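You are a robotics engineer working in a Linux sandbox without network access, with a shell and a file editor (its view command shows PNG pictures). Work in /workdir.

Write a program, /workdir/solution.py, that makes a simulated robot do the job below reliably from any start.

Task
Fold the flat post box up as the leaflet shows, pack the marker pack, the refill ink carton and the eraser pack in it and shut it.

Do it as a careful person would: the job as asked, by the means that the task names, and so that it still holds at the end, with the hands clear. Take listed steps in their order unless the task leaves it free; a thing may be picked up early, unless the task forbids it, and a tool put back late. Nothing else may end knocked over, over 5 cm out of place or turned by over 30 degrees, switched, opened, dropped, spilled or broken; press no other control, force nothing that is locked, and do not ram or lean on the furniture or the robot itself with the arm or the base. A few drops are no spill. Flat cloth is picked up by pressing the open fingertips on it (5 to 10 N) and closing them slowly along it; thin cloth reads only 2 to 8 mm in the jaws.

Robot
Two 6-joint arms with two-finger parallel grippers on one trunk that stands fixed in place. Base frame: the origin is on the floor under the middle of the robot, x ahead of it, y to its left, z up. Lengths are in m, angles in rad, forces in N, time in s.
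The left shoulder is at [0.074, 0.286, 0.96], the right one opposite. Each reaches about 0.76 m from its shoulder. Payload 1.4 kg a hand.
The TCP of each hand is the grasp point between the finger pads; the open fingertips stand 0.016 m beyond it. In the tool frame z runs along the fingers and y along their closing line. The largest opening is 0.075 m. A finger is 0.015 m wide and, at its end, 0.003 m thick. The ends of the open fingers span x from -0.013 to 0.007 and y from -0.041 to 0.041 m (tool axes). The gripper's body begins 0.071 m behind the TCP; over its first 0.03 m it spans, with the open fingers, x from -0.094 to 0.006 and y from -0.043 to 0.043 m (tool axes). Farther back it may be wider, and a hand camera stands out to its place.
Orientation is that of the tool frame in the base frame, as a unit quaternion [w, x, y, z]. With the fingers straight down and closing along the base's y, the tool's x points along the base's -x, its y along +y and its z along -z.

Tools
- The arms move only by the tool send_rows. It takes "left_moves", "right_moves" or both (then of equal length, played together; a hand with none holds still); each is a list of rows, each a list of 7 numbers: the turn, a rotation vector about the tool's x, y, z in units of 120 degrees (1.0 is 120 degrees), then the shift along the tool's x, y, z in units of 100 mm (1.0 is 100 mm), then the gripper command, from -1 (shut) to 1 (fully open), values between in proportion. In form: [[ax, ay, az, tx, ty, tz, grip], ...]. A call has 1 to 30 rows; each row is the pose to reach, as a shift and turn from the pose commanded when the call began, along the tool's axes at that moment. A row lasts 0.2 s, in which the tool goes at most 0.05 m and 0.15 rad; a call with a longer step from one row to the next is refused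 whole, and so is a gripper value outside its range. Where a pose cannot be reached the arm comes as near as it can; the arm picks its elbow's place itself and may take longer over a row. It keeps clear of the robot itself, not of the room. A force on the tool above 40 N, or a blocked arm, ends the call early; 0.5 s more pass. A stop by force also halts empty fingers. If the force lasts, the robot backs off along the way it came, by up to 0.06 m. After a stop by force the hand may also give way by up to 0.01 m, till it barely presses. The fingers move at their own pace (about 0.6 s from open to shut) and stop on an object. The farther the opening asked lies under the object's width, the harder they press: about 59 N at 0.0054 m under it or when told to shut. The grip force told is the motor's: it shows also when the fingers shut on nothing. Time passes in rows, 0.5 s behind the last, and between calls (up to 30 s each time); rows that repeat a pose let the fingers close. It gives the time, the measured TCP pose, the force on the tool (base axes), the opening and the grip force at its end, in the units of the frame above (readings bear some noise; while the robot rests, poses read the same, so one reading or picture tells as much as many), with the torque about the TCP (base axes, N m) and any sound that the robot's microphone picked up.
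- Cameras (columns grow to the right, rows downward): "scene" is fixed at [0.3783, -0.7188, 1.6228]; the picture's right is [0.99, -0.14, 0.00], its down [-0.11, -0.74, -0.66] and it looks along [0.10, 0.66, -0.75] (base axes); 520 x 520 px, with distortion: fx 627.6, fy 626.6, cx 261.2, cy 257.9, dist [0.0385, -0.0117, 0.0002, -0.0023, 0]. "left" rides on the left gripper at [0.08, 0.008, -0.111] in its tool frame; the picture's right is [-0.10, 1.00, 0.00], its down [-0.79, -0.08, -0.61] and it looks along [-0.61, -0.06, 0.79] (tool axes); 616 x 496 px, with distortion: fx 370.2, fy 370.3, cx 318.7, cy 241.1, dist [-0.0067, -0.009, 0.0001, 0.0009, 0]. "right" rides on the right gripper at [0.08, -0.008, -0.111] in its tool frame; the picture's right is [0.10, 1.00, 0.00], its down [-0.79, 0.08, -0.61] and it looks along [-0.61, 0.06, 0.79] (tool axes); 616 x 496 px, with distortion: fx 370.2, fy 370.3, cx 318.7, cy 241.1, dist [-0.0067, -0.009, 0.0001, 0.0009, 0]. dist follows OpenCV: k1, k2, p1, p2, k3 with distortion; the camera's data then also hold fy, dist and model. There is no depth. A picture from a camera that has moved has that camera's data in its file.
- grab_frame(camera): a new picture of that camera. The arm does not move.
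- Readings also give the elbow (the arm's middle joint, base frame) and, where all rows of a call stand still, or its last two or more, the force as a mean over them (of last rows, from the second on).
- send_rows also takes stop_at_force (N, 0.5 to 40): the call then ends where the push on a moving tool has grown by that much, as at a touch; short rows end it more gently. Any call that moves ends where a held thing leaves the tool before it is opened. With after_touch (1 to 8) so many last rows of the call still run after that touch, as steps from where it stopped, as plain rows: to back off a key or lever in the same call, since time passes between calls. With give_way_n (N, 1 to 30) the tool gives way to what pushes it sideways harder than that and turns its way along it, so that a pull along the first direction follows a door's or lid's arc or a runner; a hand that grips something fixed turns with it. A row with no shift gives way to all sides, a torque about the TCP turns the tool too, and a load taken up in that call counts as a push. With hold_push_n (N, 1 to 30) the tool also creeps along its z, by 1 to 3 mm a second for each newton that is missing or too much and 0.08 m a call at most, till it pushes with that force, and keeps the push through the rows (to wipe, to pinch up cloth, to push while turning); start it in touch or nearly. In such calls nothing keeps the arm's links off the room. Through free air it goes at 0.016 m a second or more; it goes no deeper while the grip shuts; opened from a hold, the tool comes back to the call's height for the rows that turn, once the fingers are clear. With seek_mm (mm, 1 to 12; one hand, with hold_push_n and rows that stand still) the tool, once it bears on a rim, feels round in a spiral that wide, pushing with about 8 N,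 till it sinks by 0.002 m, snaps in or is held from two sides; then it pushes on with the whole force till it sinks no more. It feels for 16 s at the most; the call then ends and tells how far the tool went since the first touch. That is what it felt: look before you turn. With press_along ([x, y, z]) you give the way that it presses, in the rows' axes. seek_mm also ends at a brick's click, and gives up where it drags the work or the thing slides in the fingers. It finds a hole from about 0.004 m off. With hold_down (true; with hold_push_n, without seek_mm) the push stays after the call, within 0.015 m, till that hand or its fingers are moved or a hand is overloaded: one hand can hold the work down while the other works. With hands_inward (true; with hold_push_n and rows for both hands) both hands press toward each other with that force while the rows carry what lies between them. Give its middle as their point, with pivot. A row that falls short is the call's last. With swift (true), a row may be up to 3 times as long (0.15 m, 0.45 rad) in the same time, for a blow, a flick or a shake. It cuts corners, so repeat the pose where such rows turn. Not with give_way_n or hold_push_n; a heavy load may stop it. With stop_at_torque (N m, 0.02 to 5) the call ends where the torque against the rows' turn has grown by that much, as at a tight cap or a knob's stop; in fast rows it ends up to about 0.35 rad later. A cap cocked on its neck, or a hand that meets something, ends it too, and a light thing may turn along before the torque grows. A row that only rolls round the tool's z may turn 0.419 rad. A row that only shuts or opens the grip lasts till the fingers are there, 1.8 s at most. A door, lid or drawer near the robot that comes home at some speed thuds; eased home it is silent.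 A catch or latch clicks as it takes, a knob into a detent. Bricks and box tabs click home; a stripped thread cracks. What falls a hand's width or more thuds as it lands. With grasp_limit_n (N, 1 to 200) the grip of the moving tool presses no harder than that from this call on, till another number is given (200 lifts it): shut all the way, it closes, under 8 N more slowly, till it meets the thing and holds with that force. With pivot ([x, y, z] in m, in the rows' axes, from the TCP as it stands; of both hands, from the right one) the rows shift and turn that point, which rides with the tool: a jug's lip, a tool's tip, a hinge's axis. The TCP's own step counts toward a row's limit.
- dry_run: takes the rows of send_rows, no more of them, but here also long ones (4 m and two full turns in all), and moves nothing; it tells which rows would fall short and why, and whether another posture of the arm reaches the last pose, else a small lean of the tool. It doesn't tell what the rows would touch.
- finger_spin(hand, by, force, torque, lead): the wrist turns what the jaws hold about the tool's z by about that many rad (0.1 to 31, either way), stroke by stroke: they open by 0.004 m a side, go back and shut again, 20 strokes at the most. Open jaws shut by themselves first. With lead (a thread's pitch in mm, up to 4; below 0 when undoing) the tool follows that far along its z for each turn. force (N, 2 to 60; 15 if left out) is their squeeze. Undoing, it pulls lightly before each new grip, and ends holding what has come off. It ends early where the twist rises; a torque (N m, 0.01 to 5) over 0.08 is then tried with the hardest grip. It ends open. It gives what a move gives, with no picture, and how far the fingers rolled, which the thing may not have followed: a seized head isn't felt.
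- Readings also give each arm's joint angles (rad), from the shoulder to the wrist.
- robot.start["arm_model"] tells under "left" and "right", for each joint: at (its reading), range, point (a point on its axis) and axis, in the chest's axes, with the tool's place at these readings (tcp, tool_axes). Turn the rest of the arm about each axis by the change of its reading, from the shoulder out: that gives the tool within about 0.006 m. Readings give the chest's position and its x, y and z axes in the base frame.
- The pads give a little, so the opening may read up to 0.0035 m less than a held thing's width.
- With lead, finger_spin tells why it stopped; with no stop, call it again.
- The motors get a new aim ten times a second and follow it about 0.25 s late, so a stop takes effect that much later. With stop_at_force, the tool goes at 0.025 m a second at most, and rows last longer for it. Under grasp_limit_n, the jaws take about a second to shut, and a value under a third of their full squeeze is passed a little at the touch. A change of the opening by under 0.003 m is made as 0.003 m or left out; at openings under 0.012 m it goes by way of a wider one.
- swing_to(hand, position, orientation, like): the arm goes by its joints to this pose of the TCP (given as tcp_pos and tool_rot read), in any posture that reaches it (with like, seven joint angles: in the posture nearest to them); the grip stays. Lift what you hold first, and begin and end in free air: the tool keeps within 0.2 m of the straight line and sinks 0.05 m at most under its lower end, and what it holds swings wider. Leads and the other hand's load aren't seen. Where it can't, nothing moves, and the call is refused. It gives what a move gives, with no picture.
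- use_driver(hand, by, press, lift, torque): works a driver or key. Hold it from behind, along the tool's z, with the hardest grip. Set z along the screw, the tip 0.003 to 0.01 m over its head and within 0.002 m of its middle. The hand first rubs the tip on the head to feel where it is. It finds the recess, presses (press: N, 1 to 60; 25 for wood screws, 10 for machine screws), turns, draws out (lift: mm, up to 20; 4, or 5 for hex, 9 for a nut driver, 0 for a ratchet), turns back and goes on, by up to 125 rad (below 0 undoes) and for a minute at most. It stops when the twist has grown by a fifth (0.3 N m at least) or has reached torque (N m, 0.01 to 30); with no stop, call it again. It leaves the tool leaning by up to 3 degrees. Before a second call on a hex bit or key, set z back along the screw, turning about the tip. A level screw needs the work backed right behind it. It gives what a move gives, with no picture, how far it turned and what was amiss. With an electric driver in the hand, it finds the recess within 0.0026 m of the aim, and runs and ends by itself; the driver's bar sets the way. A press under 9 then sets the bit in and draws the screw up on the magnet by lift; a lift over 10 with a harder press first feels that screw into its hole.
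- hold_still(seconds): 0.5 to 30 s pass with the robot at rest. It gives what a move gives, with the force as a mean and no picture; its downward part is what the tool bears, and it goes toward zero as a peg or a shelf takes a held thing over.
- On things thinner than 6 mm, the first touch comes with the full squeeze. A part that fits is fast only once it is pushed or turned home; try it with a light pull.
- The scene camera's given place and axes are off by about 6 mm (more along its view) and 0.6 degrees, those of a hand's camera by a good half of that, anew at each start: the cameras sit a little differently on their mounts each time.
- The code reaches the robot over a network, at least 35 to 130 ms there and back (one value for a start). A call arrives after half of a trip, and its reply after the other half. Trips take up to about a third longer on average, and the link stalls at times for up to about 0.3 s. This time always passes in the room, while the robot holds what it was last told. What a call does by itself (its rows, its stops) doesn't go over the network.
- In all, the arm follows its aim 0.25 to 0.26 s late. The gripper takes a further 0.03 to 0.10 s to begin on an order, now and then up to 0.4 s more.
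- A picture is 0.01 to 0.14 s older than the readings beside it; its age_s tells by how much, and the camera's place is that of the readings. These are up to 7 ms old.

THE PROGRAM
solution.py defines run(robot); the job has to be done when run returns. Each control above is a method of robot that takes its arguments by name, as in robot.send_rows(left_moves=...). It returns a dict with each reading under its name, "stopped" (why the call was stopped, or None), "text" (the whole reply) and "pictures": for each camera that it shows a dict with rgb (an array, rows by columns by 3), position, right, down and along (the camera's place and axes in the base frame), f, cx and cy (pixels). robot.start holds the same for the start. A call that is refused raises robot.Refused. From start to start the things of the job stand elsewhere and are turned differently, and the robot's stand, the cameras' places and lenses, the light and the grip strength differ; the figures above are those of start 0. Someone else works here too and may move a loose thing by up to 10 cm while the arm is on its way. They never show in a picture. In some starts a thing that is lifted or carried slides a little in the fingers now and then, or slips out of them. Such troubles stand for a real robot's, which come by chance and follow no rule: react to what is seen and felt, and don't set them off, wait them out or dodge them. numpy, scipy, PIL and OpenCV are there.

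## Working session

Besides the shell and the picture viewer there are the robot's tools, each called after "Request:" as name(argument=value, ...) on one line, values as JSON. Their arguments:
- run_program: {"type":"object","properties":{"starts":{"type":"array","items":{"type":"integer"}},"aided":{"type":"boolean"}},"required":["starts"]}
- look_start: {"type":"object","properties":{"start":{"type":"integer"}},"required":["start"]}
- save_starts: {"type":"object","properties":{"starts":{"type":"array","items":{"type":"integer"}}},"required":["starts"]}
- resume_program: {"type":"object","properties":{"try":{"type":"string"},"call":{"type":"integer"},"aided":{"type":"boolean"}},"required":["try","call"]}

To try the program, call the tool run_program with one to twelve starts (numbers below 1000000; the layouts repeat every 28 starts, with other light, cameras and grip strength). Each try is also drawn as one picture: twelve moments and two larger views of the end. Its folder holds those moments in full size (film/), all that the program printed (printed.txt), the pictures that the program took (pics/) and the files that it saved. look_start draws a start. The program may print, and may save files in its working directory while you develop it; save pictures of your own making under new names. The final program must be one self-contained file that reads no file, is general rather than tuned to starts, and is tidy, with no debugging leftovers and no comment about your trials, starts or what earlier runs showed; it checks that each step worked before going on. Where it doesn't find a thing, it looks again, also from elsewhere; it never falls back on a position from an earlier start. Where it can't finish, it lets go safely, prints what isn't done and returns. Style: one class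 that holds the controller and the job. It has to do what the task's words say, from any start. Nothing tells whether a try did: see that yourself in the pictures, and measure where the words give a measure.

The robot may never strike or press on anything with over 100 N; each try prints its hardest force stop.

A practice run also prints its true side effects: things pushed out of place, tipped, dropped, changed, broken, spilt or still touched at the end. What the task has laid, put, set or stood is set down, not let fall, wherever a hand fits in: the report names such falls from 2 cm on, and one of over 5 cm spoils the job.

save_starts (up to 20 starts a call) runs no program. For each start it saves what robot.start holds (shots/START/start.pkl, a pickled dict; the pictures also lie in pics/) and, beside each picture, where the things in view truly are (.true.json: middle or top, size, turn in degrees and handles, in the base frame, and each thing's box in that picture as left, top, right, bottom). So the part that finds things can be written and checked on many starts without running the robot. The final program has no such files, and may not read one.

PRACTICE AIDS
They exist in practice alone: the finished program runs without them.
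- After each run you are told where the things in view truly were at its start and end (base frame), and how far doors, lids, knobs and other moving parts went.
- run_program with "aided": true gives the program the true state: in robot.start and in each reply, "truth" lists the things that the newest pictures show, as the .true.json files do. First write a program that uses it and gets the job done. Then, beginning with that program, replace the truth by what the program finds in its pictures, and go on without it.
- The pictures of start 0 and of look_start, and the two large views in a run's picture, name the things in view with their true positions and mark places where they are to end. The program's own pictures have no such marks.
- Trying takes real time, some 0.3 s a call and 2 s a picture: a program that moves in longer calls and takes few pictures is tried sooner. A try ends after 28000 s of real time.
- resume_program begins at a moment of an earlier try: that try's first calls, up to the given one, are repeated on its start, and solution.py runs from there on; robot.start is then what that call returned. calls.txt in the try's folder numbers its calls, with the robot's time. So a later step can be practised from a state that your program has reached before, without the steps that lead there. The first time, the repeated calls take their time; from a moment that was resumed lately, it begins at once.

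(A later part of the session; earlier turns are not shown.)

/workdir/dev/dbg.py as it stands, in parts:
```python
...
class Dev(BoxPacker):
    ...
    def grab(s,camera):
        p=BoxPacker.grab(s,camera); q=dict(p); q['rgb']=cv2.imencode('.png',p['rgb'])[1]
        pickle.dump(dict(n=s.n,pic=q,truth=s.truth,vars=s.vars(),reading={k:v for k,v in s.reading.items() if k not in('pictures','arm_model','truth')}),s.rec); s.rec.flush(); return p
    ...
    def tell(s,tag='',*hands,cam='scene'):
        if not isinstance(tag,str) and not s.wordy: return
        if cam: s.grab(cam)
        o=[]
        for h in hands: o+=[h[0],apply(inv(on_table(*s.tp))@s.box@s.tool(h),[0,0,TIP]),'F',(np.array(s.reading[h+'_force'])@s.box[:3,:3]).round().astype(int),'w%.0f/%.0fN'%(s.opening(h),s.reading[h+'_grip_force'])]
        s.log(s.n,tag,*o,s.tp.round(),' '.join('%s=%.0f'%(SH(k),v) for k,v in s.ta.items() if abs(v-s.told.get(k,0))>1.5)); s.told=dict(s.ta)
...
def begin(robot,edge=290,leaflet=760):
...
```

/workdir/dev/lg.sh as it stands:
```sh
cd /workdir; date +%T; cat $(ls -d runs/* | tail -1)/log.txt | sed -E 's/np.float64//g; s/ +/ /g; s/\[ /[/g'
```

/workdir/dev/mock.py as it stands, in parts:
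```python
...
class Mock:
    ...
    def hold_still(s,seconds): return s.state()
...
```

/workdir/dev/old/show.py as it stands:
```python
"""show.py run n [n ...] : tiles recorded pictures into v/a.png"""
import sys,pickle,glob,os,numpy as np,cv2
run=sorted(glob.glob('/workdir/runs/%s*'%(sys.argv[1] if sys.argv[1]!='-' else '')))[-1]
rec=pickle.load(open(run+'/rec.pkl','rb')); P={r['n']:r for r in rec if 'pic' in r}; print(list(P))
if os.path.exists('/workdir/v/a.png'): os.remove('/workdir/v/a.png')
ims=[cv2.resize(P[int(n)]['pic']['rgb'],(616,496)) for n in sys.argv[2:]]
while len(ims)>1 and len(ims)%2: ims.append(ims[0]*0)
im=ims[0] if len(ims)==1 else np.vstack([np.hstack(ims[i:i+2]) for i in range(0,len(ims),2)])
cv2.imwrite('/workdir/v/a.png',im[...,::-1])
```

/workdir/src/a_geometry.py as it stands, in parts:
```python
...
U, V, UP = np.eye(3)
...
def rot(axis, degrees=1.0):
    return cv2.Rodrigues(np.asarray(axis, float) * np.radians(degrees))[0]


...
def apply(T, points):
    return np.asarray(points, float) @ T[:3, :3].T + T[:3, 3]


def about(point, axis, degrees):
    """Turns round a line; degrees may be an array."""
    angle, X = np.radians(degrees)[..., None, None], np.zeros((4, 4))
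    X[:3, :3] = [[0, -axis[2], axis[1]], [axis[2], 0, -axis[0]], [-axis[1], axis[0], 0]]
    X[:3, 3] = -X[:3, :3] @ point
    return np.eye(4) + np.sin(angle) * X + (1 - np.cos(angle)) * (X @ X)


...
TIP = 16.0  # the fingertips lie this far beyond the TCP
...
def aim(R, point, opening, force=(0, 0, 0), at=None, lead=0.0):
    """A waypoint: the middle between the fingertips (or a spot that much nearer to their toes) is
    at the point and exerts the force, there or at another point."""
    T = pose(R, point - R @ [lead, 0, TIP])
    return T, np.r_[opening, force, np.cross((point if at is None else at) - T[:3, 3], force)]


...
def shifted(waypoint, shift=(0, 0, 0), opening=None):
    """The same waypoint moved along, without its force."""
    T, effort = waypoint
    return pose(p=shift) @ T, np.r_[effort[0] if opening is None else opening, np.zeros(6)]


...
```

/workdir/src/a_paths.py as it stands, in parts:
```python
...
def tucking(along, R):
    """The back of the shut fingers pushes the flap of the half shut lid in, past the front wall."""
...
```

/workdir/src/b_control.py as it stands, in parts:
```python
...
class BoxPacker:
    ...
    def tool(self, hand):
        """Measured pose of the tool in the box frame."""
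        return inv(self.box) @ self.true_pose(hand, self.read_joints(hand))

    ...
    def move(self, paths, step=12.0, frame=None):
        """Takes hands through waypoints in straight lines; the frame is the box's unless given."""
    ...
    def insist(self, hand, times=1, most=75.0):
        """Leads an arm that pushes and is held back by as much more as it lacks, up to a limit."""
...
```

```bash
cd /workdir && cat src/c_vision.py src/c_zplan.py src/d_fold.py; cat dev/dbg.py dev/mock.py dev/mk.sh dev/ed.py dev/show.py
```

```text
    # ------------------------------------------------------------ seeing the box

    def grab(self, camera):
        picture = dict(self.robot.grab_frame(camera=camera)["pictures"][camera], camera=camera)
        if camera in SIDE:
            picture["joints"] = solve(camera, told_pose(picture) @ inv(self.mount[camera]))[0]
            picture["opening"] = self.opening(camera)
        return picture

    def camera_pose(self, picture, errors=None):
        camera = picture["camera"]
        errors = self.state[ERRORS[camera]] if errors is None else errors
        if camera not in SIDE:
            return told_pose(picture) @ pose(rot(errors[3:]), errors[:3])
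        return (self.true_pose(camera, picture["joints"], errors) @ pose(p=self.mount_error[camera])
                @ self.mount[camera])

    def measure_mount(self, picture):
        """How far a hand's camera sits off its told place, from the outline of the fingers."""
        points, along = [], []
        for s in (-1, 1):
            for a, b, count in zip(FINGER, FINGER[1:], (10, 5, 2, 10, 8)):
                points += list((np.linspace(a, b, count + 2)[1:-1] + V * picture["opening"] / 2) * [1, s, 1])
                along += [unit(b - a) * [s, 1, s]] * count
        points, mount, shift = np.array(points), self.mount[picture["camera"]], np.zeros(3)
        red = cv2.GaussianBlur(picture["rgb"][..., 0].astype("f4"), (0, 0), 0.7)
        for reach in (24, 16, 10, 6, 4, 3, 2):
            pixels, normals = edge_normals(picture, mount, points - shift, np.array(along))
            offsets = np.arange(-reach - 1, reach + 1.01, 0.25)
            profile = sample(red, pixels[:, None] + offsets[:, None] * normals[:, None])
            found = pixels + normals * offsets[4:-4][(profile[:, 8:] - profile[:, :-8]).argmax(1), None]
            shift = least_squares(lambda d: dot(project(picture, mount, points - d) - found, normals),
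                                  shift, loss="soft_l1", f_scale=reach / 6).x
        return shift

    def unhidden(self, picture, camera):
        """Mask of the pixels that the arms don't cover."""
        mask = np.ones(picture["rgb"].shape[:2], "u1")
        for hand in SIDE:
            if hand == picture["camera"]:
                mount = pose(p=self.mount_error[hand]) @ self.mount[hand]
                finger = np.vstack([(-60, 0, -60), FINGER, (TOE, 25, -56), (-40, 25, -60)]) + V * picture["opening"] / 2
                body = [(-1, -62, -61), (-1, 62, -61), (-1, 62, -120), (-1, -62, -120)]
                for outline in (finger, finger * [1, -1, 1], body):
                    cv2.fillPoly(mask, [project(picture, mount, outline).astype("i4")], 0)
                continue
            balls = arm_balls(hand, self.box @ self.tool(hand), self.opening(hand))[1]
            for ball, pixel in zip(balls, project(picture, camera, balls[:, :3])):
                if np.abs(pixel).max() < 1500:
                    radius = 1.1 * ball[3] * picture["f"] / apply(inv(camera), ball[:3])[2]
                    cv2.circle(mask, (int(pixel[0]), int(pixel[1])), int(radius), 0, -1)
        return cv2.erode(mask, np.ones((7, 7), "u1"))

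    def features(self, picture, camera):
        """Per pixel: brightness, two tints, likeness to the card, and whether it is unhidden."""
        r, g, b = cv2.split(cv2.GaussianBlur(picture["rgb"].astype("f4"), (0, 0), 0.7))
        mask = self.unhidden(picture, camera).astype("f4")
        layers = np.dstack([g, (g - r) / (g + r + 30), (b - g) / (b + g + 30), mask])
        poses = self.box @ panel_poses(self.state[FOLDS])[EDGES[:, 0].astype(int)]
        faces = np.einsum("nij,nj->ni", poses[:, :3], np.c_[EDGES[:, 1:3] - 20 * EDGES[:, 3:5], np.ones((len(EDGES), 2))])
        seen = sample(layers, project(picture, camera, faces)[None])[0]
        seen = seen[(seen[:, 3] > 0.99) & (seen[:, 0] > 25) & (seen[:, 0] < 245)]
        if len(seen) < 20:
            return None
        card = np.median(seen[seen[:, 1] >= np.percentile(seen[:, 1], 30)], 0)
        layers = (layers[..., :3] - card[:3]) / [card[0], 0.17, 0.33]
        like = np.exp(-0.5 * (layers[..., 1] / 0.2) ** 2 - 0.5 * (layers[..., 2] / 0.25) ** 2)
        like *= np.clip((layers[..., 0] + 0.7) / 0.2, 0, 1)
        return np.dstack([layers, like, mask]).astype("f4")

    def rough_fit(self, picture, camera, features):
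        """Searches the place of the box, then hinge after hinge, as far as they are in doubt."""
        shrink = 2 if picture["camera"] in SIDE else 1
        small = cv2.resize(features, None, fx=1 / shrink, fy=1 / shrink, interpolation=cv2.INTER_AREA)
        grid = np.dstack(np.meshgrid(np.arange(small.shape[1]), np.arange(small.shape[0])))
        votes = []
        for angle in np.arange(16) * np.pi / 8:
            normal = np.array([np.cos(angle), np.sin(angle)])
            strength = edge_strength(sample(small, grid - normal), sample(small, grid + normal))
            strength = np.minimum(strength / 0.25, 1) ** 2 * sample(small[..., 3], grid - 2 * normal)
            strength = np.mean([sample(strength.astype("f4"), grid + k * normal[::-1] * [1, -1])
                                for k in (-4, -2, 0, 2, 4)], 0)
            votes.append(cv2.blur(cv2.dilate(strength, np.ones((3, 3), "u1")), (3, 3)) - 0.25 * small[..., 4])
        votes = np.pad(votes, ((0, 0), (1, 1), (1, 1)))

        def score(points, along, outward):
            pixels = project(picture, camera, points)
            normals = (project(picture, camera, points + along) - pixels)[..., ::-1] * [1, -1]
            normals *= np.sign(dot(project(picture, camera, points + outward) - pixels, normals))[..., None]
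            way = np.round(np.arctan2(normals[..., 1], normals[..., 0]) * 8 / np.pi).astype(int) % 16
            cell = np.clip((pixels + 0.5) // shrink + 1, 0, np.array(votes.shape[:0:-1]) - 1).astype(int)
            return votes[way, cell[..., 1], cell[..., 0]].sum(-1)

        def known_cuts():
            *edges, panel = visible_cuts(on_table(*guess[PLACE]) @ panel_poses(guess[FOLDS]), camera[:3, 3])
            return [values[~CARRIED[panel][:, unsure].any(1)] for values in edges]

        guess, spread = self.state[:FOLDS.stop].copy(), np.sqrt(np.diag(self.doubt))
        unsure = spread[FOLDS] > 4
        if spread[:2].max() > 3:
            points, along, outward = known_cuts()
            steps = np.arange(-2.5 * spread[0], 2.5 * spread[0] + 1, 2.5)
            shifts = np.array([(x, y, 0) for x in steps for y in steps])
            best, start = -np.inf, guess[PLACE].copy()
            for turn in np.arange(-2.5 * spread[2], 2.5 * spread[2] + 0.5, 1.3):
                T = about(self.box[:3, 3], UP, turn)
                total = 2 * score(apply(T, points[::2]) + shifts[:, None], along[::2] @ T[:3, :3].T, outward[::2] @ T[:3, :3].T)
                total -= dot(shifts, shifts) / spread[0] ** 2 + (turn / spread[2]) ** 2
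                if total.max() > best:
                    best, guess[PLACE] = total.max(), start + shifts[total.argmax()] + UP * turn
        for k in np.flatnonzero(unsure):
            i, unsure[k] = FOLDS.start + k, False
            angles = self.state[i] + np.arange(-3 * spread[i], 3 * spread[i] + 1, 1.5 if CARRIED[:, k].sum() > 3 else 2.5)
            totals = []
            for guess[i] in angles:
                totals.append(score(*known_cuts()) - 0.3 * ((guess[i] - self.state[i]) / spread[i]) ** 2)
            guess[i] = angles[np.argmax(totals)]
        return guess

    def fit(self, picture):
        """Updates the state from the cut edges in a picture. Returns whether the box was seen."""
        start, errors = self.camera_pose(picture), ERRORS[picture["camera"]]
        features = self.features(picture, start)
        if features is None:
            return False
        # The fit works on the box's state and a small motion of the camera.
        link = np.vstack([np.eye(FOLDS.stop, len(self.state)), np.zeros((6, len(self.state)))])
        for i, nudge in enumerate(np.eye(errors.stop - errors.start) * 0.1):
            change = inv(start) @ self.camera_pose(picture, self.state[errors] + nudge)
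            link[-6:, errors.start + i] = np.r_[change[:3, 3], turn_of(change)] / 0.1
        noise = np.r_[[1e-4] * FOLDS.stop, np.array([0.5] * 3 + [0.02] * 3) * (1 if "joints" in picture else 0.02)]
        prior = link @ self.doubt @ link.T + np.diag(noise)
        stiffness = np.linalg.inv(prior)
        delta = np.r_[self.rough_fit(picture, start, features) - self.state[:FOLDS.stop], np.zeros(6)]
        for width in (20, 12, 7, 4, 2.5, 1.5, 1, 1)[0 if np.trace(prior[-3:, -3:]) > 4 else 3:]:
            now, camera = self.state[:FOLDS.stop] + delta[:-6], start @ pose(rot(delta[-3:]), delta[-6:-3])
            poses = on_table(*now[PLACE]) @ panel_poses(now[FOLDS])
            edges = visible_cuts(poses, camera[:3, 3])
            shown = sample(features[..., 4], project(picture, camera, edges[0])[None])[0] > 0.99
            if shown.sum() < 30:
                return False
            points, along, outward, panel = (values[shown] for values in edges)
            pixels, normals = edge_normals(picture, camera, points, along)
            normals *= np.sign(dot(project(picture, camera, points + outward) - pixels, normals))[:, None]
            offsets = np.arange(-2 * width - 5, 2 * width + 5.01, 0.5)
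            profile = np.mean([sample(features, project(picture, camera, points + k * along)[:, None]
                                      + offsets[:, None] * normals[:, None]) for k in (-1.5, 0, 1.5)], 0)
            strength = edge_strength(profile[:, 3:-7], profile[:, 7:-3])
            peaks = (strength[:, 1:-1] >= strength[:, :-2]) & (strength[:, 1:-1] > strength[:, 2:])
            peaks = peaks * np.minimum(strength[:, 1:-1] / 0.15, 1) ** 2 * profile[:, :-12, 3]
            slope = np.stack([dot(project(picture, camera, points + 0.1 * e) - pixels, normals) / 0.1
                              for e in np.eye(3)], 1)
            pivots = [(poses[0, :3, 3], UP)]
            pivots += [(apply(T, PANELS[h][1]), T[:3, :3] @ PANELS[h][2]) for h, T in zip(HINGES, poses[1:])]
            pivots += [(camera[:3, 3], -axis) for axis in camera[:3, :3].T]
            turns = np.radians([dot(slope, np.cross(axis, points - origin)) for origin, axis in pivots]).T
            J = np.c_[slope[:, :2], turns[:, 0], turns[:, 1:-3] * CARRIED[panel], -slope @ camera[:3, :3], turns[:, -3:]]
            variance = width ** 2 + 0.3 * dot(slope, slope)
            change = np.zeros_like(delta)
            for _ in range(4):
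                weights = peaks * np.exp(-0.5 * (offsets[6:-6] - (J @ change)[:, None]) ** 2 / variance[:, None])
                misses = weights @ offsets[6:-6] / (weights.sum(1) + 1e-9)
                match = weights.sum(1) / (weights.sum(1) + 0.15)
                share = np.bincount(panel, match, len(NAMES)) / (np.bincount(panel, None, len(NAMES)) + 2)
                pull = J.T * (match * (share[panel] > 0.3) / variance / 4)
                change = np.linalg.solve(pull @ J + stiffness, pull @ misses - stiffness @ delta)
            delta += change
        self.match = match.mean()
        if match.mean() < 0.4:
            return False
        gain = self.doubt @ link.T @ stiffness
        self.state += gain @ delta
        self.doubt -= gain @ (prior - np.linalg.inv(pull @ J + stiffness)) @ gain.T
        self.doubt = (self.doubt + self.doubt.T) / 2
        return True

    def look(self, camera):
        picture = self.grab(camera)
        if camera in SIDE and picture["opening"] > 25 and len(self.mount_shifts[camera]) < 7:
            self.mount_shifts[camera].append(self.measure_mount(picture))
            self.mount_error[camera] = np.median(self.mount_shifts[camera], 0)
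        return self.fit(picture)

    # ------------------------------------------------------------ choosing how and where

    def ease(self, hand, poses, forces, opening):
        """Room to the joints' limits and to things for tool poses, and the balls of the arm as it
        is and as it is commanded."""
        errors = self.state[ERRORS[hand]]
        poses, offsets = pose(p=(*-errors[6:8], 0)) @ poses, np.radians(errors[:6])
        margin, balls = arm_balls(hand, poses, opening, offsets)
        led_margin, led_balls = arm_balls(hand, led(hand, poses, forces, offsets), opening) if np.any(forces) else (margin, balls)
        balls = balls + (*errors[6:8], 0, 0)
        return np.minimum(300 * np.minimum(margin, led_margin) - 10, self.clearance(balls)), np.array([balls, led_balls])

    def leeway(self, way, boxes):
        """How much room an arm has for its strokes, for each pose of the box."""
        keys, forces, opening = key_poses(way.strokes)
        room = 720 - np.linalg.norm((boxes @ keys[0][:, 3])[:, :2] - (60, 300 * SIDE[way.hand]), axis=1)
        if way.holds:
            points = np.einsum("nij,kj->nki", boxes, [(*point, 1) for point in {hold.point for hold in way.holds}])
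            reach = 640 - np.linalg.norm(points[..., :2] - (60, -300 * SIDE[way.hand]), axis=-1)
            room = np.minimum(room, np.minimum(reach, self.room(points)[0] - 10).max(1))
        for T, force in zip(keys, forces):
            open_ = room > 0
            room[open_] = np.minimum(room[open_], self.ease(way.hand, boxes[open_] @ T, boxes[open_, :3, :3] @ force, opening)[0])
        return room

    def best_way(self, ways, place, spare=8):
        """The cheapest of the ways that can be done at that place, and a hold for the other hand.
        A hand that holds the blank already keeps its hold."""
        box, rated = on_table(*place), []
        for way in ways:
            if not self.hold or (way.hand != self.helper and self.hold.point in [hold.point for hold in way.holds]):
                keys, forces, opening = key_poses(way.strokes)
                forces = forces @ box[:3, :3].T
                ease, balls = self.ease(way.hand, box @ keys, forces, opening)
                if ease.min() > spare:
                    push = forces[np.hypot(*forces.T[:2]).argmax()] * [COUNTER, COUNTER, 0]
                    rated.append((way.cost - min(ease.min(), 50) / 50, len(rated), way, balls.reshape(-1, 4), push))
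        standing = self.box_balls(box)
        standing = standing[standing[:, 2] > TABLE + 10]
        for _, _, way, balls, push in sorted(rated):
            if not way.holds:
                return way, None
            holds = [self.hold] if self.hold else way.holds
            poses = box @ np.array([[pose(hold.R, hold.point + z * UP - TIP * hold.R[:, 2]) for z in (0, 70, 0)] for hold in holds])
            ease, helper = self.ease(OTHER[way.hand], poses, np.array([(-UP * hold.force - push, 0 * UP, box[:3, :3] @ way.aid) for hold in holds]), 0)
            leeway = np.min([ease.min(1), self.room(poses[:, 0, :3, 3])[0] - 10,
                             gap(helper[0, :, 0], standing) + [17 + 2 * hold.point[2] for hold in holds]], 0)
< truncated lines 231-390 >
...       for hinge in {"front": ("inner",), "back": ("lid",), "flap": ("back", "lid")}.get(name, ()):
            self.expect(hinge)
        self.expect_place(8)
        self.look(hand)

    def ear_ways(self, name):
        which, end, _ = name.split()
        holds = press_holds(list(product((85, 150, 205) if end == "front" else (-85, -145), (-60, 0, 60))), 10)
        return [Way(name, hand, swinging(which, end, stance(heading, pitch), self.angle(name)), pitch / 50, holds)
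                for hand in SIDE for heading in (0, 180) for pitch in (0, 15)]

    def fold_ear(self, name, hand, strokes):
        self.perform(hand, strokes)
        self.expect(name, 85, 12)
        self.expect(PANELS[name][0], spread=5)
        self.expect_place()
        self.look(hand)

    def fold(self, names, least, ways_for, act):
        """Works on these hinges till each rests at that angle at least."""
        for _ in range(2 * len(names) + 3):
            options = [ways_for(name) for name in names if self.angle(name) < least]
            if not options:
                return
            act(*self.prepare(sum(options, []), options))
        raise RuntimeError("could not fold " + ", ".join(name for name in names if self.angle(name) < least))

    def prise(self, name, hand, path):
        """Pushes against the edge of a flat panel and rises till the crease gives or the finger slips.
        The jaws' motor bears half of the push, and tells it without the friction of the arm."""
        (_, _, out, length), (T, effort) = hinge_line(name, 0), path[-1]
        through = self.work(hand, path[:1]) and self.work(hand, path, PACE["prise"])
        start, tips, rise = self.fingertips(hand), apply(T, TIP * UP), 0
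        wanted = push = -effort[1:4] @ out
        trace = []
        for _ in range(24):
            moved, felt = self.fingertips(hand) - start, 2 * self.reading[hand + "_grip_force"]
            trace.append("%.0f/%.0f:%.0f" % (push, felt, moved[2]))
            if not through or moved[2] > 0.68 * length or -moved @ out > 0.45 * length or (felt < 1.5 and rise):
                break
            push = min(push + 0.7 * (wanted - felt), 1.8 * wanted)
            rise += (2 + length / 20) * (felt > 0.8 * wanted or push == 1.8 * wanted)
            point = tips + rise * UP - out * 0.7 * max(moved[2], 0) ** 2 / length
            force = -push * out + min(effort[3] + rise / 2, 0) * UP
            through = self.work(hand, [aim(T[:3, :3], point, effort[0], force, point + out * effort[0] / 2)], 6)
        self.tell(" ".join(trace), hand, cam=hand)
        self.retreat(hand)
        self.settle(hand)

    def slope(self, name):
        """The angle at which a panel's free edge stands as seen from its hinge."""
        hinge, _, out, length = hinge_line(name, 0)
        edge = apply(self.panel(LAST.get(name, name)), hinge + out * length) - hinge
        return np.degrees(np.arctan2(edge[2], edge @ out))

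    def lid_ways(self, name):
        if name == "back" and self.slope(name) < 2.5:
            return self.flat_ways(name)
        now, ways = [self.angle(hinge) for hinge in ("back", "lid", LAST.get(name, name))], []
        for along, flip, pitch in product((5,) if "wing" in name else (-40, 0, 40), (0, 180), (5, 25)):
            R = stance(flip + 90 * ("wing" not in name), pitch)
            strokes = lifting(along, R, *now) if name == "back" else pulling(name, along, R, *now)
            holds = BASE_PRESSES + FRONT_GRIPS * (name != "back")
            ways += [Way(name, hand, strokes, pitch / 100 + abs(along) / 200, holds) for hand in SIDE]
        return ways

    def fold_lid(self, name, hand, strokes):
        if "prise" in strokes:
            return self.fold_flat(name, hand, strokes)
        self.perform(hand, strokes)
        for hinge, angle in ({"back": 22, "lid": 20, "flap": 5} if name == "back" else {"back": 15, "lid": 13, name: 92}).items():
            self.expect(hinge, angle)
        self.expect_place()
        self.look(hand)

    def shut_ways(self):
        return [Way("lid", hand, shutting(along, stance(heading, pitch), self.angle("back"), self.angle("lid")),
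                    pitch / 100 + abs(along) / 200, RIM_PRESSES, 14 * U)
                for hand, along, heading, pitch in product(SIDE, (-45, 0, 45), (90, -90), (0, 25))]


import pickle, copy, glob, time
np.set_printoptions(precision=1, suppress=True, linewidth=200)
TN={'inner wall':'inner','wall top':'top','front wall':'front','back wall':'back','left lid wing':'left wing','right lid wing':'right wing','lid flap':'flap'}
SH=lambda n:''.join(w[0] for w in n.split()) if ' ' in n else n
def true_state(truth):
    T={TN.get(t['name'][14:],t['name'][14:]):t for t in truth if t['name'].startswith('flat post box')}; ang={k:t['now'] for k,t in T.items() if k in HINGES}
    if '' not in T: return None,ang
    b=T['']; PP=panel_poses([ang.get(h,0) for h in HINGES]); A=[[0,0,1.4]]; Q=[np.array(b['centre'])*1000]
    for k in ang:
        if 'ear' not in k and 'wing' not in k and all(h in ang for h in HINGES if carries(h,k)): A.append(apply(PP[NAMES.index(k)],PANELS[k][1])); Q.append(np.array(T[k]['pivot'])*1000)
    A,Q=np.array(A),np.array(Q); a,q=A-A.mean(0),Q-Q.mean(0); y=np.radians(b['yaw']+90)
    yaw=np.degrees(np.arctan2((a[:,0]*q[:,1]-a[:,1]*q[:,0]).sum()+3000*np.sin(y),(a[:,:2]*q[:,:2]).sum()+3000*np.cos(y))); p=Q.mean(0)-rot(UP,yaw)@A.mean(0); ang['tilt']=b['tilt']
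    return np.array([p[0],p[1],yaw]),ang
class Tap:
    """counts calls, keeps the truth"""
    def __init__(s,robot,b): s.r=robot; s.b=b; s.start=robot.start; s.Refused=getattr(robot,'Refused',KeyError)
    def __getattr__(s,k):
        def f(**a):
            r=getattr(s.r,k)(**a); s.b.n+=1; s.b.took(r)
            ex=[l[:110] for l in r.get('text','').split('\n') if l and (not l.startswith(('left','right','chest','time:')) or 'reach' in l) and 'stops so far' not in l]
            if r.get('stopped') and not ex: ex=[str(r['stopped'])[:100]]
            if k_ok(k) and ex: s.b.log('  ##',s.b.n,ex)
            return r
        k_ok=lambda k:k!='grab_frame'
        return f
class Dev(BoxPacker):
    wordy=False; clicks=0; told={}; cheat=False; quiet=False
    def __init__(s,robot):
        s.n=0; s.tp=None; s.ta={}; s.truth=None; s.f=open('log.txt','w'); s.rec=open('rec.pkl','wb'); s.sf=open('state.pkl','wb'); st=robot.start
        if st['time']>0.5:
            s.robot=Tap(robot,s); s.reading=st
            for f in sorted(glob.glob('/workdir/runs/*/state.pkl'))[::-1]:
                S=[x for x in loadall(f) if 'q' in x and abs(x['time']-st['time'])<8 and max(np.abs(s.read_joints(h)-x['q'][h]).max() for h in SIDE)<.006]
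                if S: x=min(S[::-1],key=lambda x:round(abs(x['time']-st['time']),1)); s.__dict__.update(x['vars']); s.n=len([l for l in open(f[:-9]+'calls.txt') if float(l.split()[1])<=st['time']+.01]) if 'pictures' in st else s.n; s.log('resumed',f[14:-10],s.n); s.upgrade(); break
            else: raise Exception('NO STATE')
        else: BoxPacker.__init__(s,Tap(robot,s))
        s.took(st)
    def upgrade(s):
        if 'extra' not in s.__dict__: s.extra={h:np.zeros(6) for h in SIDE}
        if s.hold is None: s.helper=None
        elif isinstance(s.hold[0],str): s.helper,s.hold=s.hold[0],Hold((*s.hold[1],CARD),s.hold[2],20,0)
    def vars(s): return {k:v for k,v in s.__dict__.items() if k not in('robot','reading','f','rec','sf','truth')}
    def mark(s): pickle.dump(dict(time=s.reading['time'],q={h:s.read_joints(h) for h in SIDE},vars=s.vars()),s.sf); s.sf.flush()
    def log(s,*a): print(*a,file=s.f,flush=True)
    def took(s,r):
        if r.get('truth'):
            s.truth=r['truth']; p,a=true_state(r['truth']); s.ta.update(a); s.fresh=a
            if p is not None: s.tp=p
    def play(s,tracks):
        r=BoxPacker.play(s,tracks); s.mark(); return r
    def grab(s,camera):
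        p=BoxPacker.grab(s,camera); q=dict(p); q['rgb']=cv2.imencode('.png',p['rgb'])[1]
        pickle.dump(dict(n=s.n,pic=q,truth=s.truth,vars=s.vars(),reading={k:v for k,v in s.reading.items() if k not in('pictures','arm_model','truth')}),s.rec); s.rec.flush(); return p
    def fit(s,p):
        sd0=np.sqrt(np.diag(s.doubt))[FOLDS]; s.match=0; ok=BoxPacker.fit(s,p); sd=np.sqrt(np.diag(s.doubt))[FOLDS]; fr=getattr(s,'fresh',{})
        e=s.state[PLACE]-s.tp if s.tp is not None else s.state[PLACE].copy(); e[2]=wrap(e[2])
        txt=' '.join('%s=%.0f%s%s'%(SH(h),s.angle(h),'?' if d>4 else '','(%.0f)'%fr[h] if h in fr else '') for h,d0,d in zip(HINGES,sd0,sd) if d0>4 or abs(s.angle(h)-fr.get(h,s.angle(h)))>5)
        if not s.quiet or not ok or txt or np.abs(e).max()>3: s.log(s.n,'look',p['camera'][0],'%.2f'%s.match,'' if ok else 'FAILED',e,txt)
        if s.cheat:
            for h in HINGES:
                if h in fr and abs(s.angle(h)-fr[h])>4: s.expect(h,fr[h],1)
            if np.abs(e).max()>4: s.expect_place(1,s.tp)
        s.mark(); return ok
    def tell(s,tag='',*hands,cam='scene'):
        if not isinstance(tag,str) and not s.wordy: return
        if cam: s.grab(cam)
        o=[]
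        for h in hands: o+=[h[0],apply(inv(on_table(*s.tp))@s.box@s.tool(h),[0,0,TIP]),'F',(np.array(s.reading[h+'_force'])@s.box[:3,:3]).round().astype(int),'w%.0f/%.0fN'%(s.opening(h),s.reading[h+'_grip_force'])]
        s.log(s.n,tag,*o,s.tp.round(),' '.join('%s=%.0f'%(SH(k),v) for k,v in s.ta.items() if abs(v-s.told.get(k,0))>1.5)); s.told=dict(s.ta)
def loadall(f):
    out=[]; f=open(f,'rb')
    while 1:
        try: out.append(pickle.load(f))
        except Exception: return out
def begin(robot,edge=290,leaflet=760):
    b=Dev(robot); b.cheat=True; b.quiet=True
    if b.n==0:
        G=np.dstack(np.meshgrid(*[np.arange(n) for n in MAP_SIZE],indexing='ij'))*CELL+MAP_CORNER
        m=[t for t in b.truth if t['name'] in('marker pack','eraser pack')]; c=np.mean([t['centre'] for t in m],0)[:2]*1000
        d=np.linalg.norm(np.maximum(np.abs((G-c)@rot(UP,m[0]['yaw'])[:2,:2])-[105,135],0),axis=-1); tall=np.maximum(leaflet-G[...,0],0)
        b.ground=np.dstack([G[...,0]-edge,np.minimum(d,tall),tall])
        b.expect_place(8,b.tp); [b.look(c) for c in ('scene','left')]
    return b
def stage(b,names,ways,do):
    names=list(names)
    while names:
        W=[ways(n) for n in names]; name,hand,st=b.prepare(sum(W,[]),W); b.log(b.n,'==',name); do(name,hand,st); names.remove(name)
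def steps(b,h,tag,path,cam='scene',each=False):
    for p in ([[w] for w in path] if each else [path]): b.move({h:p}); b.tell(tag,h,cam=cam)
import builtins, traceback
Hold.__module__='builtins'; builtins.Hold=Hold
"""mock.py start | mock.py run call : kinematic stand-in; catches crashes, long rows and reach problems offline"""
import sys,os,json,pickle,glob
exec(compile(open('/workdir/solution.py').read(),'solution.py','exec'))
class Mock:
    class Refused(Exception): pass
    def __init__(s,n):
        s.start=pickle.load(open(f'/workdir/shots/{n%28}/start.pkl','rb')); s.start['truth']=json.load(open(f'/workdir/shots/{n%28}/pics/000_scene.true.json'))['things']
        s.T={h:forward(h,np.delete(s.start[h+'_joint angles'],2))[0] for h in SIDE}; s.g={h:.075 for h in SIDE}; s.n=0; s.rows=0
    def state(s):
        r={k:v for k,v in s.start.items() if k not in('arm_model','truth','pictures')}; s.n+=1; r['stopped']=None; r['text']=''
        for h in SIDE: r[h+'_gripper_width']=s.g[h]; r[h+'_joint angles']=list(np.insert(solve(h,s.T[h])[0],2,0))
        return r
    def send_rows(s,**k):
        for h in SIDE:
            T0=s.T[h]; bad=None
            for row in k.get(h+'_moves',[]):
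                T=T0@pose(rot(row[:3],120),np.array(row[3:6])*100); D=inv(s.T[h])@T
                if np.linalg.norm(D[:3,3])>50 or np.linalg.norm(turn_of(D))>8.59: raise s.Refused('long row')
                if solve(h,T)[1]<0.01: bad=solve(h,T)[0].round(2).tolist()
                s.T[h]=T; s.g[h]=(row[6]+1)*.0375
            if bad: print('call',s.n+1,h,'at limit',bad)
        s.rows+=max(len(k.get(h+'_moves',[])) for h in SIDE)
        g=gap(*[arm_balls(h,s.T[h],s.g[h]*1000)[1] for h in SIDE])
        if g<15: print('call',s.n+1,'arms gap',round(g))
        return s.state()
    def hold_still(s,seconds): return s.state()
def mock_look(b,camera):
    b.doubt[:17]=0; b.doubt[:,:17]=0
    for h in HINGES:
        if b.angle(h)==25: b.expect(h,35,0)
    return True
Dev.look=mock_look; Dev.grab=lambda *a:None; Dev.tell=lambda *a,**k:None; Dev.mark=lambda s:pickle.dumps({k:v for k,v in s.vars().items() if k!='ground'}); Dev.calibrate=lambda *a:None
if __name__=='__main__':
    os.makedirs('/tmp/mock',exist_ok=True); os.chdir('/tmp/mock')
    if len(sys.argv)>2:
        f=glob.glob('/workdir/runs/%s*/state.pkl'%sys.argv[1])[0]; m=Mock(int(f.split('start')[1].split('/')[0])); S=[x for x in loadall(f) if x['vars']['n']<=int(sys.argv[2])][-1]
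        m.T={h:forward(h,S['q'][h])[0] for h in SIDE}; m.start=dict(m.state(),time=S['time']); m.n=S['vars']['n']
    else: m=Mock(int(sys.argv[1]))
    run(m); print(open('log.txt').read()[-1500:],'mock ok',m.n,'calls',m.rows/5,'s')
cd /workdir; cat src/*.py dev/dbg.py dev/$1 dev/tail.py > solution.py
def sub(f,*pairs):
    f='/workdir/'+f; s=open(f).read()
    for a,b in zip(pairs[::2],pairs[1::2]):
        assert a in s,(f,a); s=s.replace(a,b)
    open(f,'w').write(s)
def put(f,text):
    """replaces (or appends) the functions/methods defined in text"""
    import re
    f='/workdir/'+f; s=open(f).read(); text=text.strip('\n')+'\n'; ind=re.match(' *',text).group()
    for part in re.split(r'(?m)^(?=%sdef )'%ind,text)[1:]:
        name=re.match(r' *def (\w+)',part).group(1); part=part.rstrip('\n')+'\n'; gap='\n' if ind else '\n\n'
        m=re.search(r'(?m)^%sdef %s\(.*\n(?:\n*%s .*\n)*'%(ind,name,ind),s)
        s=s[:m.start()]+part+s[m.end():] if m else s.rstrip('\n')+'\n'+gap+part+gap
    open(f,'w').write(s)
def drop(f,*names):
    import re
    f='/workdir/'+f; s=open(f).read()
    for name in names:
        m=re.search(r'(?m)^( *)def %s\(.*\n(?:\n*\1 .*\n)*\n*'%name,s); s=s[:m.start()]+s[m.end():]
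    open(f,'w').write(s)
"""show.py run n [n ...] : tiles recorded pictures (n+ : with overlay before the fit) into v/a.png"""
exec(open('/workdir/dev/lib.py').read())
def recs(run):
    run=sorted(glob.glob('/workdir/runs/%s*'%(run if run!='-' else '')))[-1]; return {r['n']:r for r in loadall(run+'/rec.pkl')}
def revive(r):
    b=BoxPacker.__new__(BoxPacker); b.__dict__.update(copy.deepcopy(r['vars'])); b.reading=r['reading']; return b,dict(r['pic'],rgb=cv2.imdecode(r['pic']['rgb'],1))
if __name__=='__main__' and sys.argv[0].endswith('show.py'):
    P=recs(sys.argv[1]); ims=[]
    if len(sys.argv)<3: print(*['%d%s'%(n,r['pic']['camera'][0]) for n,r in P.items()])
    for a in sys.argv[2:]:
        b,p=revive(P[int(a.rstrip('+f'))])
        if a[-1]=='f': b.fit(p)
        ims.append(overlay(b,p) if a[-1] in '+f' else p['rgb'])
    if ims: tile(ims,2 if len(ims)<5 else 3,(616,496) if len(ims)<3 else (462,372))
```

```bash
cd /workdir && for r in runs/056* runs/057* runs/058*; do echo "== $r"; tail -7 $r/log.txt | cut -c1-190; done; python dev/show.py 060; ls start0/pics
```

```text
== runs/056_start0
384 raise l [33.2  2.9 71. ] F [12  3  6] w0/40N r [-53.9  38.5  50.1] F [-4  3 24] w8/0N [516.  68. 129.] lid=55
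388 raise l [30.8  4.6 70.8] F [18  1 14] w0/40N r [-54.4  38.2  50.4] F [-2  5 24] w7/0N [517.  68. 128.] lbe=106 rbe=106
392 raise l [30.4  4.4 69.8] F [20  2 20] w0/39N r [-55.8  38.   50.2] F [-3  4 24] w7/0N [517.  68. 128.] lbe=111 rbe=112
397 lower l [47.2  4.7 61. ] F [-6 -3 10] w0/40N [551.  13. 105.] back=85 lbe=89 rbe=89 lid=74 flap=88
401 lower l [49.7  7.6 57.2] F [-4 -2 17] w0/40N [551.  13. 105.] 
403 release l [54.4 10.7 63.6] F [-9 -7 -1] w0/40N [546.  15. 106.] lid=57
405 release l [ 82.1  12.5 110. ] F [-1  0 -3] w0/40N [551.  -5. 109.] back=56 lbe=87 lid=44
== runs/057_start0
385 raise l [32.   5.  67.5] F [8 2 2] w0/46N [513.  64. 128.] lid=63
389 raise l [ 8.6  0.6 68.8] F [2 0 2] w0/45N [513.  64. 128.] lid=73
391 raise l [ 5.4  0.  62.1] F [8 4 3] w0/45N r [-59.4  38.4  45.4] F [-1  6 21] w9/5N [513.  64. 128.] lid=81
396 lower l [ 5.3  0.5 49.8] F [5 3 4] w0/46N [517.  62. 128.] lid=94
400 lower l [ 7.3  1.4 48. ] F [ 1 -2 12] w0/45N [517.  62. 128.] 
402 release l [ 4.3 -0.6 58.2] F [3 0 0] w0/45N [510.  62. 127.] lid=87
404 release l [ 40.5  -0.7 109.2] F [ 0  0 -3] w0/45N [530.  34. 128.] back=67 rbe=88 lid=58
== runs/058_start0
380 raise l [31.4  2.7 68.4] F [6 1 4] w0/46N [515.  66. 128.] lid=62
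384 raise l [31.7  2.7 66.1] F [ 0 -2  5] w0/46N [515.  66. 128.] lid=64
388 raise l [21.6  3.1 57.2] F [-3 -3  1] w0/0N r [-63.6  34.7  50.3] F [ 0 -1  1] w9/0N [516.  68. 128.] lid=86
391 lower l [21.2  3.3 51.9] F [11  6  4] w0/0N [526.  54. 128.] lid=93
395 lower l [22.3  3.3 49.7] F [10  3 24] w0/0N [526.  54. 128.] 
398 release l [37.   0.4 80.4] F [-9 -5 -2] w0/0N [538.  42. 128.] back=81 lbe=89 lid=61
400 release l [ 59.7  -0.6 131.3] F [ 4  4 -3] w0/0N [547.  27. 128.] back=54 lbe=87 rbe=87 lid=57
342l 346l 349r 353l 364s 366s 368s 373s 374r 379s 381s 383s 386s 389s
000_left.json
000_left.png
000_right.json
000_right.png
000_scene.json
000_scene.png
```

```bash
cd /workdir && cat > dev/y2.py <<'E'
def run(robot):
    b=begin(robot); h,o='left','right'
    here=b.tool(h); b.extra[h]*=0
    def lower(by,force,ahead=0.):
        return aim(here[:3,:3],apply(about((61.6,0,49.4),-V,by)@here,TIP*UP),0,-force*UP-ahead*U)
    R=b.tool(o)[:3,:3]; K=tucking(30,rot(V,27)@R)
    b.move({o:K['enter']},8); b.tell('enter',h,o)
    for by in range(0,40,2):
        b.move({h:[lower(by,6,2.5)]},4); b.tell('by %d'%by,h)
        if b.ta.get('lid',0)>=59: break
    b.move({o:K['push'][:1]},6); b.tell('push',h,o)
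    b.move({o:K['push'][1:]},4); b.tell('push',h,o); b.insist(o,3,25); b.tell('push',h,o); b.grab(o)
    b.move({h:[lower(by+10,8,2.5)]},4); b.tell('lower',h,o)
    b.move({h:[lower(34,10,2.5)]},4); b.tell('lower',h,o)
    b.move({o:K['release'],h:[lower(34,11,0)]},12); b.tell('off',h,o)
    b.move({h:[lower(48,17)]},6); b.reading=b.robot.hold_still(seconds=8); b.tell('press',h)
    b.move({h:[shifted((b.tool(h),[0]),z*UP) for z in(2,8,110)]}); b.tell('up',h); b.reading=b.robot.hold_still(seconds=10); b.tell('end',h)
E
sh dev/mk.sh y2.py && python dev/mock.py 060 368 | tail -3; sed -n 44,200p src/c_zplan.py
```

```text
resumed 060_start0 367
 mock ok 400 calls 15.2 s
            poses = box @ np.array([[pose(hold.R, hold.point + z * UP - TIP * hold.R[:, 2]) for z in (0, 70, 0)] for hold in holds])
            ease, helper = self.ease(OTHER[way.hand], poses, np.array([(-UP * hold.force - push, 0 * UP, box[:3, :3] @ way.aid) for hold in holds]), 0)
            leeway = np.min([ease.min(1), self.room(poses[:, 0, :3, 3])[0] - 10,
                             gap(helper[0, :, 0], standing) + [17 + 2 * hold.point[2] for hold in holds]], 0)
            for i in np.flatnonzero(leeway > spare):
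                leeway[i] = min(leeway[i], *gap(helper[:, i, 0], balls) + (10, -10))
            i = np.argmax(np.minimum(leeway, 45) - 40 * poses[:, 0, 2, 2] * (leeway > spare))
            if leeway[i] > spare:
                return way, holds[i]
        return None, None

    def footing(self, boxes):
        """How far the box stays from the things on the table, and its base from the table's edge."""
        points = self.box_balls(np.eye(4))[::2]
        edge, low, _ = self.room(np.einsum("nij,kj->nki", boxes, points))
        return np.minimum(low.min(1), edge[:, (np.abs(points[:, :2]) < [64, 94]).all(1)].min(1) + 10)

    def approach(self, hand, strokes, height=None):
        """Hovers over the start of the strokes and looks where the box lies."""
        hover = shifted(next(iter(strokes.values()))[0], UP * (height or HOVER))
        self.travel(hand, hover)
        self.look(hand)
        self.move({hand: [hover]}, step=6)
        self.settle(hand)

    def carry(self, way, places):
        """Slides the box through these places."""
        hand, strokes = way.hand, way.strokes
        self.park(OTHER[hand])
        self.approach(hand, strokes)
        T, effort = shifted(strokes["hold"][-1], 3 * UP)
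        self.move({hand: strokes["hold"] + [(T, effort)] + [(inv(self.box) @ on_table(*place) @ T, effort) for place in places[1:]]}, 18)
        self.expect_place(6, places[-1])
        self.move({hand: strokes["release"]}, 18)
        self.look(hand)

    def prepare(self, ways, later=()):
        """Moves the box if it must, sets the helping hand on it and hovers with the working one."""
        way, hold = self.best_way(ways, self.state[PLACE], 0) if self.hold else (None, None)
        for _ in range(0 if way else 5):
            self.let_go()
            way, hold = self.best_way(ways, self.state[PLACE])
            if way:
                break
            self.relocate(ways, later)
        if not way:
            raise RuntimeError("could not bring the box within reach")
        self.log("way", way.name, way.hand, next(iter(way.strokes.values()))[0][0][:3, 2], hold and np.array(hold.point), hold and hold.R[:, 2])
        if not hold:
            self.park(OTHER[way.hand])
        elif not self.hold:
            self.park(way.hand)
            self.helper, self.hold = OTHER[way.hand], hold
            self.approach(self.helper, holding(*hold), 65)
            self.move({self.helper: holding(*hold)["hold"]}, PACE["hold"])
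            self.expect_place()
        self.approach(way.hand, way.strokes)
        return way[:3]

    def work(self, hand, path, step=12.0):
        """Moves one hand while the other, if it holds the blank, leans against its push."""
        paths = {hand: path}
        if self.hold:
            T = inv(self.box) @ self.true_pose(self.helper, self.joints[self.helper])
            paths[self.helper] = [(T, aim(T[:3, :3], UP, self.hold.shut, -UP * self.hold.force - push[1:4] * [COUNTER, COUNTER, 0])[1])
                                  for _, push in path]
        return self.move(paths, step)

    def let_go(self):
        """Takes the helping hand off the blank."""
        if self.hold:
            path = holding(*self.hold)["release"]
            self.move({self.helper: path}, 14, self.true_pose(self.helper, self.joints[self.helper]) @ inv(path[0][0]))
            self.helper = self.hold = None
            self.expect_place()

    def perform(self, hand, strokes):
        """Runs the strokes from the hover and leaves the hand in free air. Returns whether there was no stop."""
        through = self.move({hand: [shifted(next(iter(strokes.values()))[0], 6 * UP)]})
        for key, path in strokes.items():
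            if key == "bend":
                for point in path:
                    through = through and self.work(hand, [point], PACE[key]) and self.insist(hand, 4 if point is path[-1] else 2)
                    self.tell((forward(hand, self.joints[hand])[1][:3] @ self.extra[hand] @ self.box[:3, :3]).round(), hand, cam=hand)
            else:
                through = through and self.work(hand, path, PACE.get(key, 12))
                self.tell(key, hand, cam=hand)
        if not through:
            self.retreat(hand)
        self.settle(hand)
        return through

    def fingertips(self, hand):
        return apply(self.tool(hand), TIP * UP)

    def retreat(self, hand):
        """Stops pushing, lets go and rises from wherever the hand is."""
        here = self.tool(hand), self.effort[hand]
        self.work(hand, [shifted(here, UP * height, max(self.opening(hand), 30)) for height in (2, 4, 60)])

    def relocate(self, ways, later):
        """Moves the box to a place where one of the ways can be done, and the later ones too if
        possible, or else to a place from which it gets there with another grip."""
        steps = np.indices(2 * MOST_STEPS + 1).reshape(3, -1).T - MOST_STEPS
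        places = self.state[PLACE] + steps * STEP
        boxes = on_table(*places.T)
        footing = self.footing(boxes)
        free = footing > min(footing[len(steps) // 2] - 3, 12)
        holds = grip_holds([(0, 91.5 * s, 25) for which, s in SIDE.items() if self.angle(which + " side") > 70], 0)
        holds += grip_holds([(-58, 0, 28)], 0, 90) * (int(self.angle("inner")) > 70)
        handles = [Way("base", hand, holding(*hold), 3 * hold.R[2, 2]) for hand in SIDE for hold in holds]
        grips = np.zeros((len(steps), len(handles)), "i1")
        for i, handle in enumerate(handles):
            grips[free, i] = np.clip(self.leeway(handle, boxes[free]), 0, 50)

        def room_from(start):
            """The room that each handle has on the straight way to each place."""
            cells = np.rint(np.linspace(start + 0 * steps, steps, 12)).astype(int) + MOST_STEPS
            return grips[np.ravel_multi_index(cells.T, 2 * MOST_STEPS + 1)].min(1)

        room = room_from(0)
        direct = room.max(1, initial=0)
        cost = np.where(footing > 15, np.linalg.norm(steps, axis=1) / 16 - np.minimum(footing, 40) / 40 + (direct < 12), np.inf)
        for i, options in enumerate([ways, *later]):
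            open_ = np.isfinite(cost)
            leeways = np.array([self.leeway(way, boxes[open_]) for way in options])
            costs = np.array([[way.cost] for way in options]) + 2 - np.minimum(leeways, 50) / 25
            cost[open_] += np.where(leeways > 16, costs, 2.5 if i else np.inf).min(0) * 0.7 ** i
        for n in range(150):
            best = cost.argmin()
            if cost[best] == np.inf:
                break
            via = np.minimum(np.minimum(direct, room_from(steps[best]).max(1, initial=0)), footing)
            stop = best if direct[best] >= 12 else via.argmax()
            if via[stop] >= 12 and self.best_way(ways, places[best], 16)[0]:
                handle = handles[np.argmax(np.where(room[stop] >= 12, room[stop] / 25 - [h.cost for h in handles], -9))]
                self.log("carry to", places[stop], handle.hand, n, places[best] if stop != best else "")
                return self.carry(handle, np.linspace(self.state[PLACE], places[stop], 12))
            cost += 0.5 * (np.abs(steps - steps[best]).max(1) < 3)
            cost[best] = np.inf
        raise RuntimeError("found no place where the arms reach the " + ways[0].name)
```

Request:
resume_program(try="060_start0", call=368, aided=true)

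```text
start 0: the program ran to its end; ended at 795 s after 30 calls; force stops 0; side effects: none; picture: runs/061_start0/film.png
truly, at the start (base frame, m): flat post box middle [0.441, 0.028, 0.741], turned -80.0 degrees; marker pack middle [0.481, -0.239, 0.758], turned 106.0 degrees; flat post box inside top [0.442, 0.029, 0.743], turned -80.0 degrees; refill ink carton middle [0.568, -0.238, 0.76], turned 99.0 degrees; eraser pack middle [0.639, -0.19, 0.757], turned 111.0 degrees; flat post box inner wall middle [0.303, 0.005, 0.741], turned to -0.0 degrees (shut 90.0, open 0.0); flat post box wall top middle [0.329, 0.009, 0.741], turned to -0.0 degrees (shut 90.0, open 0.0); flat post box front wall middle [0.356, 0.014, 0.741], turned to -0.0 degrees (shut 90.0, open 0.0); flat post box left front ear middle [0.335, 0.128, 0.741], turned to -0.0 degrees (shut 90.0, open 0.0); flat post box right front ear middle [0.374, -0.1, 0.741], turned to -0.0 degrees (shut 90.0, open 0.0); flat post box left side middle [0.421, 0.142, 0.741], turned to 0.0 degrees (shut 90.0, open 0.0); flat post box right side middle [0.46, -0.086, 0.741], turned to 0.0 degrees (shut 90.0, open 0.0); flat post box back wall middle [0.525, 0.043, 0.741], turned to -0.0 degrees (shut 90.0, open 0.0); flat post box left back ear middle [0.505, 0.156, 0.741], turned to 0.0 degrees (shut 90.0, open 0.0); flat post box right back ear middle [0.544, -0.071, 0.741], turned to 0.0 degrees (shut 90.0, open 0.0); flat post box lid middle [0.605, 0.056, 0.741], turned to -0.0 degrees (shut 90.0, open 0.0)
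truly, at the end (base frame, m): flat post box middle [0.547, 0.017, 0.741], turned 37.0 degrees; marker pack middle [0.481, -0.239, 0.758], turned 106.0 degrees; flat post box inside top [0.546, 0.019, 0.743], turned 37.0 degrees; refill ink carton middle [0.568, -0.238, 0.76], turned 99.0 degrees; eraser pack middle [0.639, -0.19, 0.757], turned 111.0 degrees; flat post box lid flap middle [0.502, 0.077, 0.901], turned to 63.0 degrees (shut 90.0, open 0.0); flat post box wall top middle [0.582, -0.03, 0.79], turned to 82.5 degrees (shut 90.0, open 0.0); flat post box lid middle [0.492, 0.091, 0.835], turned to 39.3 degrees (shut 90.0, open 0.0); flat post box inner wall middle [0.58, -0.027, 0.767], turned to 96.5 degrees (shut 90.0, open 0.0); flat post box front wall middle [0.584, -0.032, 0.766], turned to 89.4 degrees (shut 90.0, open 0.0); flat post box right lid wing middle [0.572, 0.129, 0.838], turned to 87.1 degrees (shut 90.0, open 0.0); flat post box left lid wing middle [0.432, 0.024, 0.838], turned to 89.7 degrees (shut 90.0, open 0.0); flat post box left side middle [0.474, -0.038, 0.766], turned to 89.9 degrees (shut 90.0, open 0.0); flat post box left back ear middle [0.459, 0.026, 0.766], turned to 87.0 degrees (shut 90.0, open 0.0); flat post box right side middle [0.62, 0.072, 0.766], turned to 88.9 degrees (shut 90.0, open 0.0); flat post box back wall middle [0.501, 0.079, 0.76], turned to 50.8 degrees (shut 90.0, open 0.0)
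truly, parts that move: flat post box inner wall turns from 90 (shut) to 0 (open) degrees: -0 at the start, -0 to 97.1 on the way, 96.5 at the end; flat post box wall top turns from 90 (shut) to 0 (open) degrees: -0 at the start, -0 to 83.4 on the way, 82.5 at the end; flat post box front wall turns from 90 (shut) to 0 (open) degrees: -0 at the start, -0 to 90.5 on the way, 89.4 at the end; flat post box left front ear turns from 90 (shut) to 0 (open) degrees: -0 at the start, -0 to 90 on the way, 89.6 at the end; flat post box right front ear turns from 90 (shut) to 0 (open) degrees: -0 at the start, -0 to -0 on the way, -0 at the end; flat post box left side turns from 90 (shut) to 0 (open) degrees: 0 at the start, 0 to 90 on the way, 89.9 at the end; flat post box right side turns from 90 (shut) to 0 (open) degrees: 0 at the start, 0 to 89 on the way, 88.9 at the end; flat post box back wall turns from 90 (shut) to 0 (open) degrees: -0 at the start, -0 to 90.6 on the way, 50.8 at the end
```

```bash
cd /workdir && sh dev/lg.sh | cut -c1-200
```

```text
18:35:17
resumed 060_start0 368
370 enter l [36.5 1.3 72.6] F [3 0 5] w0/41N r [-98.1 26. 65.7] F [-1 -2 2] w0/45N [511. 68. 128.] flap=55
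372 by 0 l [36.8 1.6 69.8] F [6 3 4] w0/40N [511. 68. 128.] lid=54
374 by 2 l [35.4 1.7 68.5] F [3 1 4] w0/41N [511. 68. 128.] lid=58
376 by 4 l [35.6 1.3 67.3] F [5 4 6] w0/41N [511. 68. 128.] lid=60
378 push l [35.7 1.3 67.3] F [4 1 5] w0/40N r [-77.9 25.1 62.1] F [-4 -10 -1] w0/45N [511. 67. 128.] flap=57
380 push l [36.5 1. 69.6] F [5 1 7] w0/40N r [-45.3 25.6 56.2] F [-7 -8 -2] w0/45N [511. 67. 128.] lid=55 flap=107
384 push l [38.3 0.7 71.5] F [5 0 7] w0/41N r [-43.2 25.6 65.9] F [-4 -10 -4] w0/46N [511. 66. 127.] lid=50
387 lower l [37.9 1.2 70.7] F [11 2 12] w0/41N r [-43.1 25.6 65.9] F [-4 -8 -4] w0/45N [511. 66. 127.] 
389 lower l [37. 1.5 68.9] F [14 4 18] w0/40N r [-40.8 26.3 65.8] F [-4 -7 -4] w0/45N [515. 62. 126.] lid=53 flap=114
391 off l [34.2 0.7 62.1] F [5 1 15] w0/40N r [-93.3 21.8 116.5] F [0 0 0] w0/45N [515. 62. 126.] lid=68 flap=94
394 press l [35.4 1.3 60.2] F [8 1 25] w0/40N [516. 61. 126.] flap=92
396 up l [89.1 -0.6 172.4] F [1 -1 -4] w0/41N [547. 17. 127.] back=51 lbe=87 lid=39 flap=63
398 end l [88.9 -0.8 173.6] F [-1 -1 -3] w0/40N [547. 17. 127.] 
```

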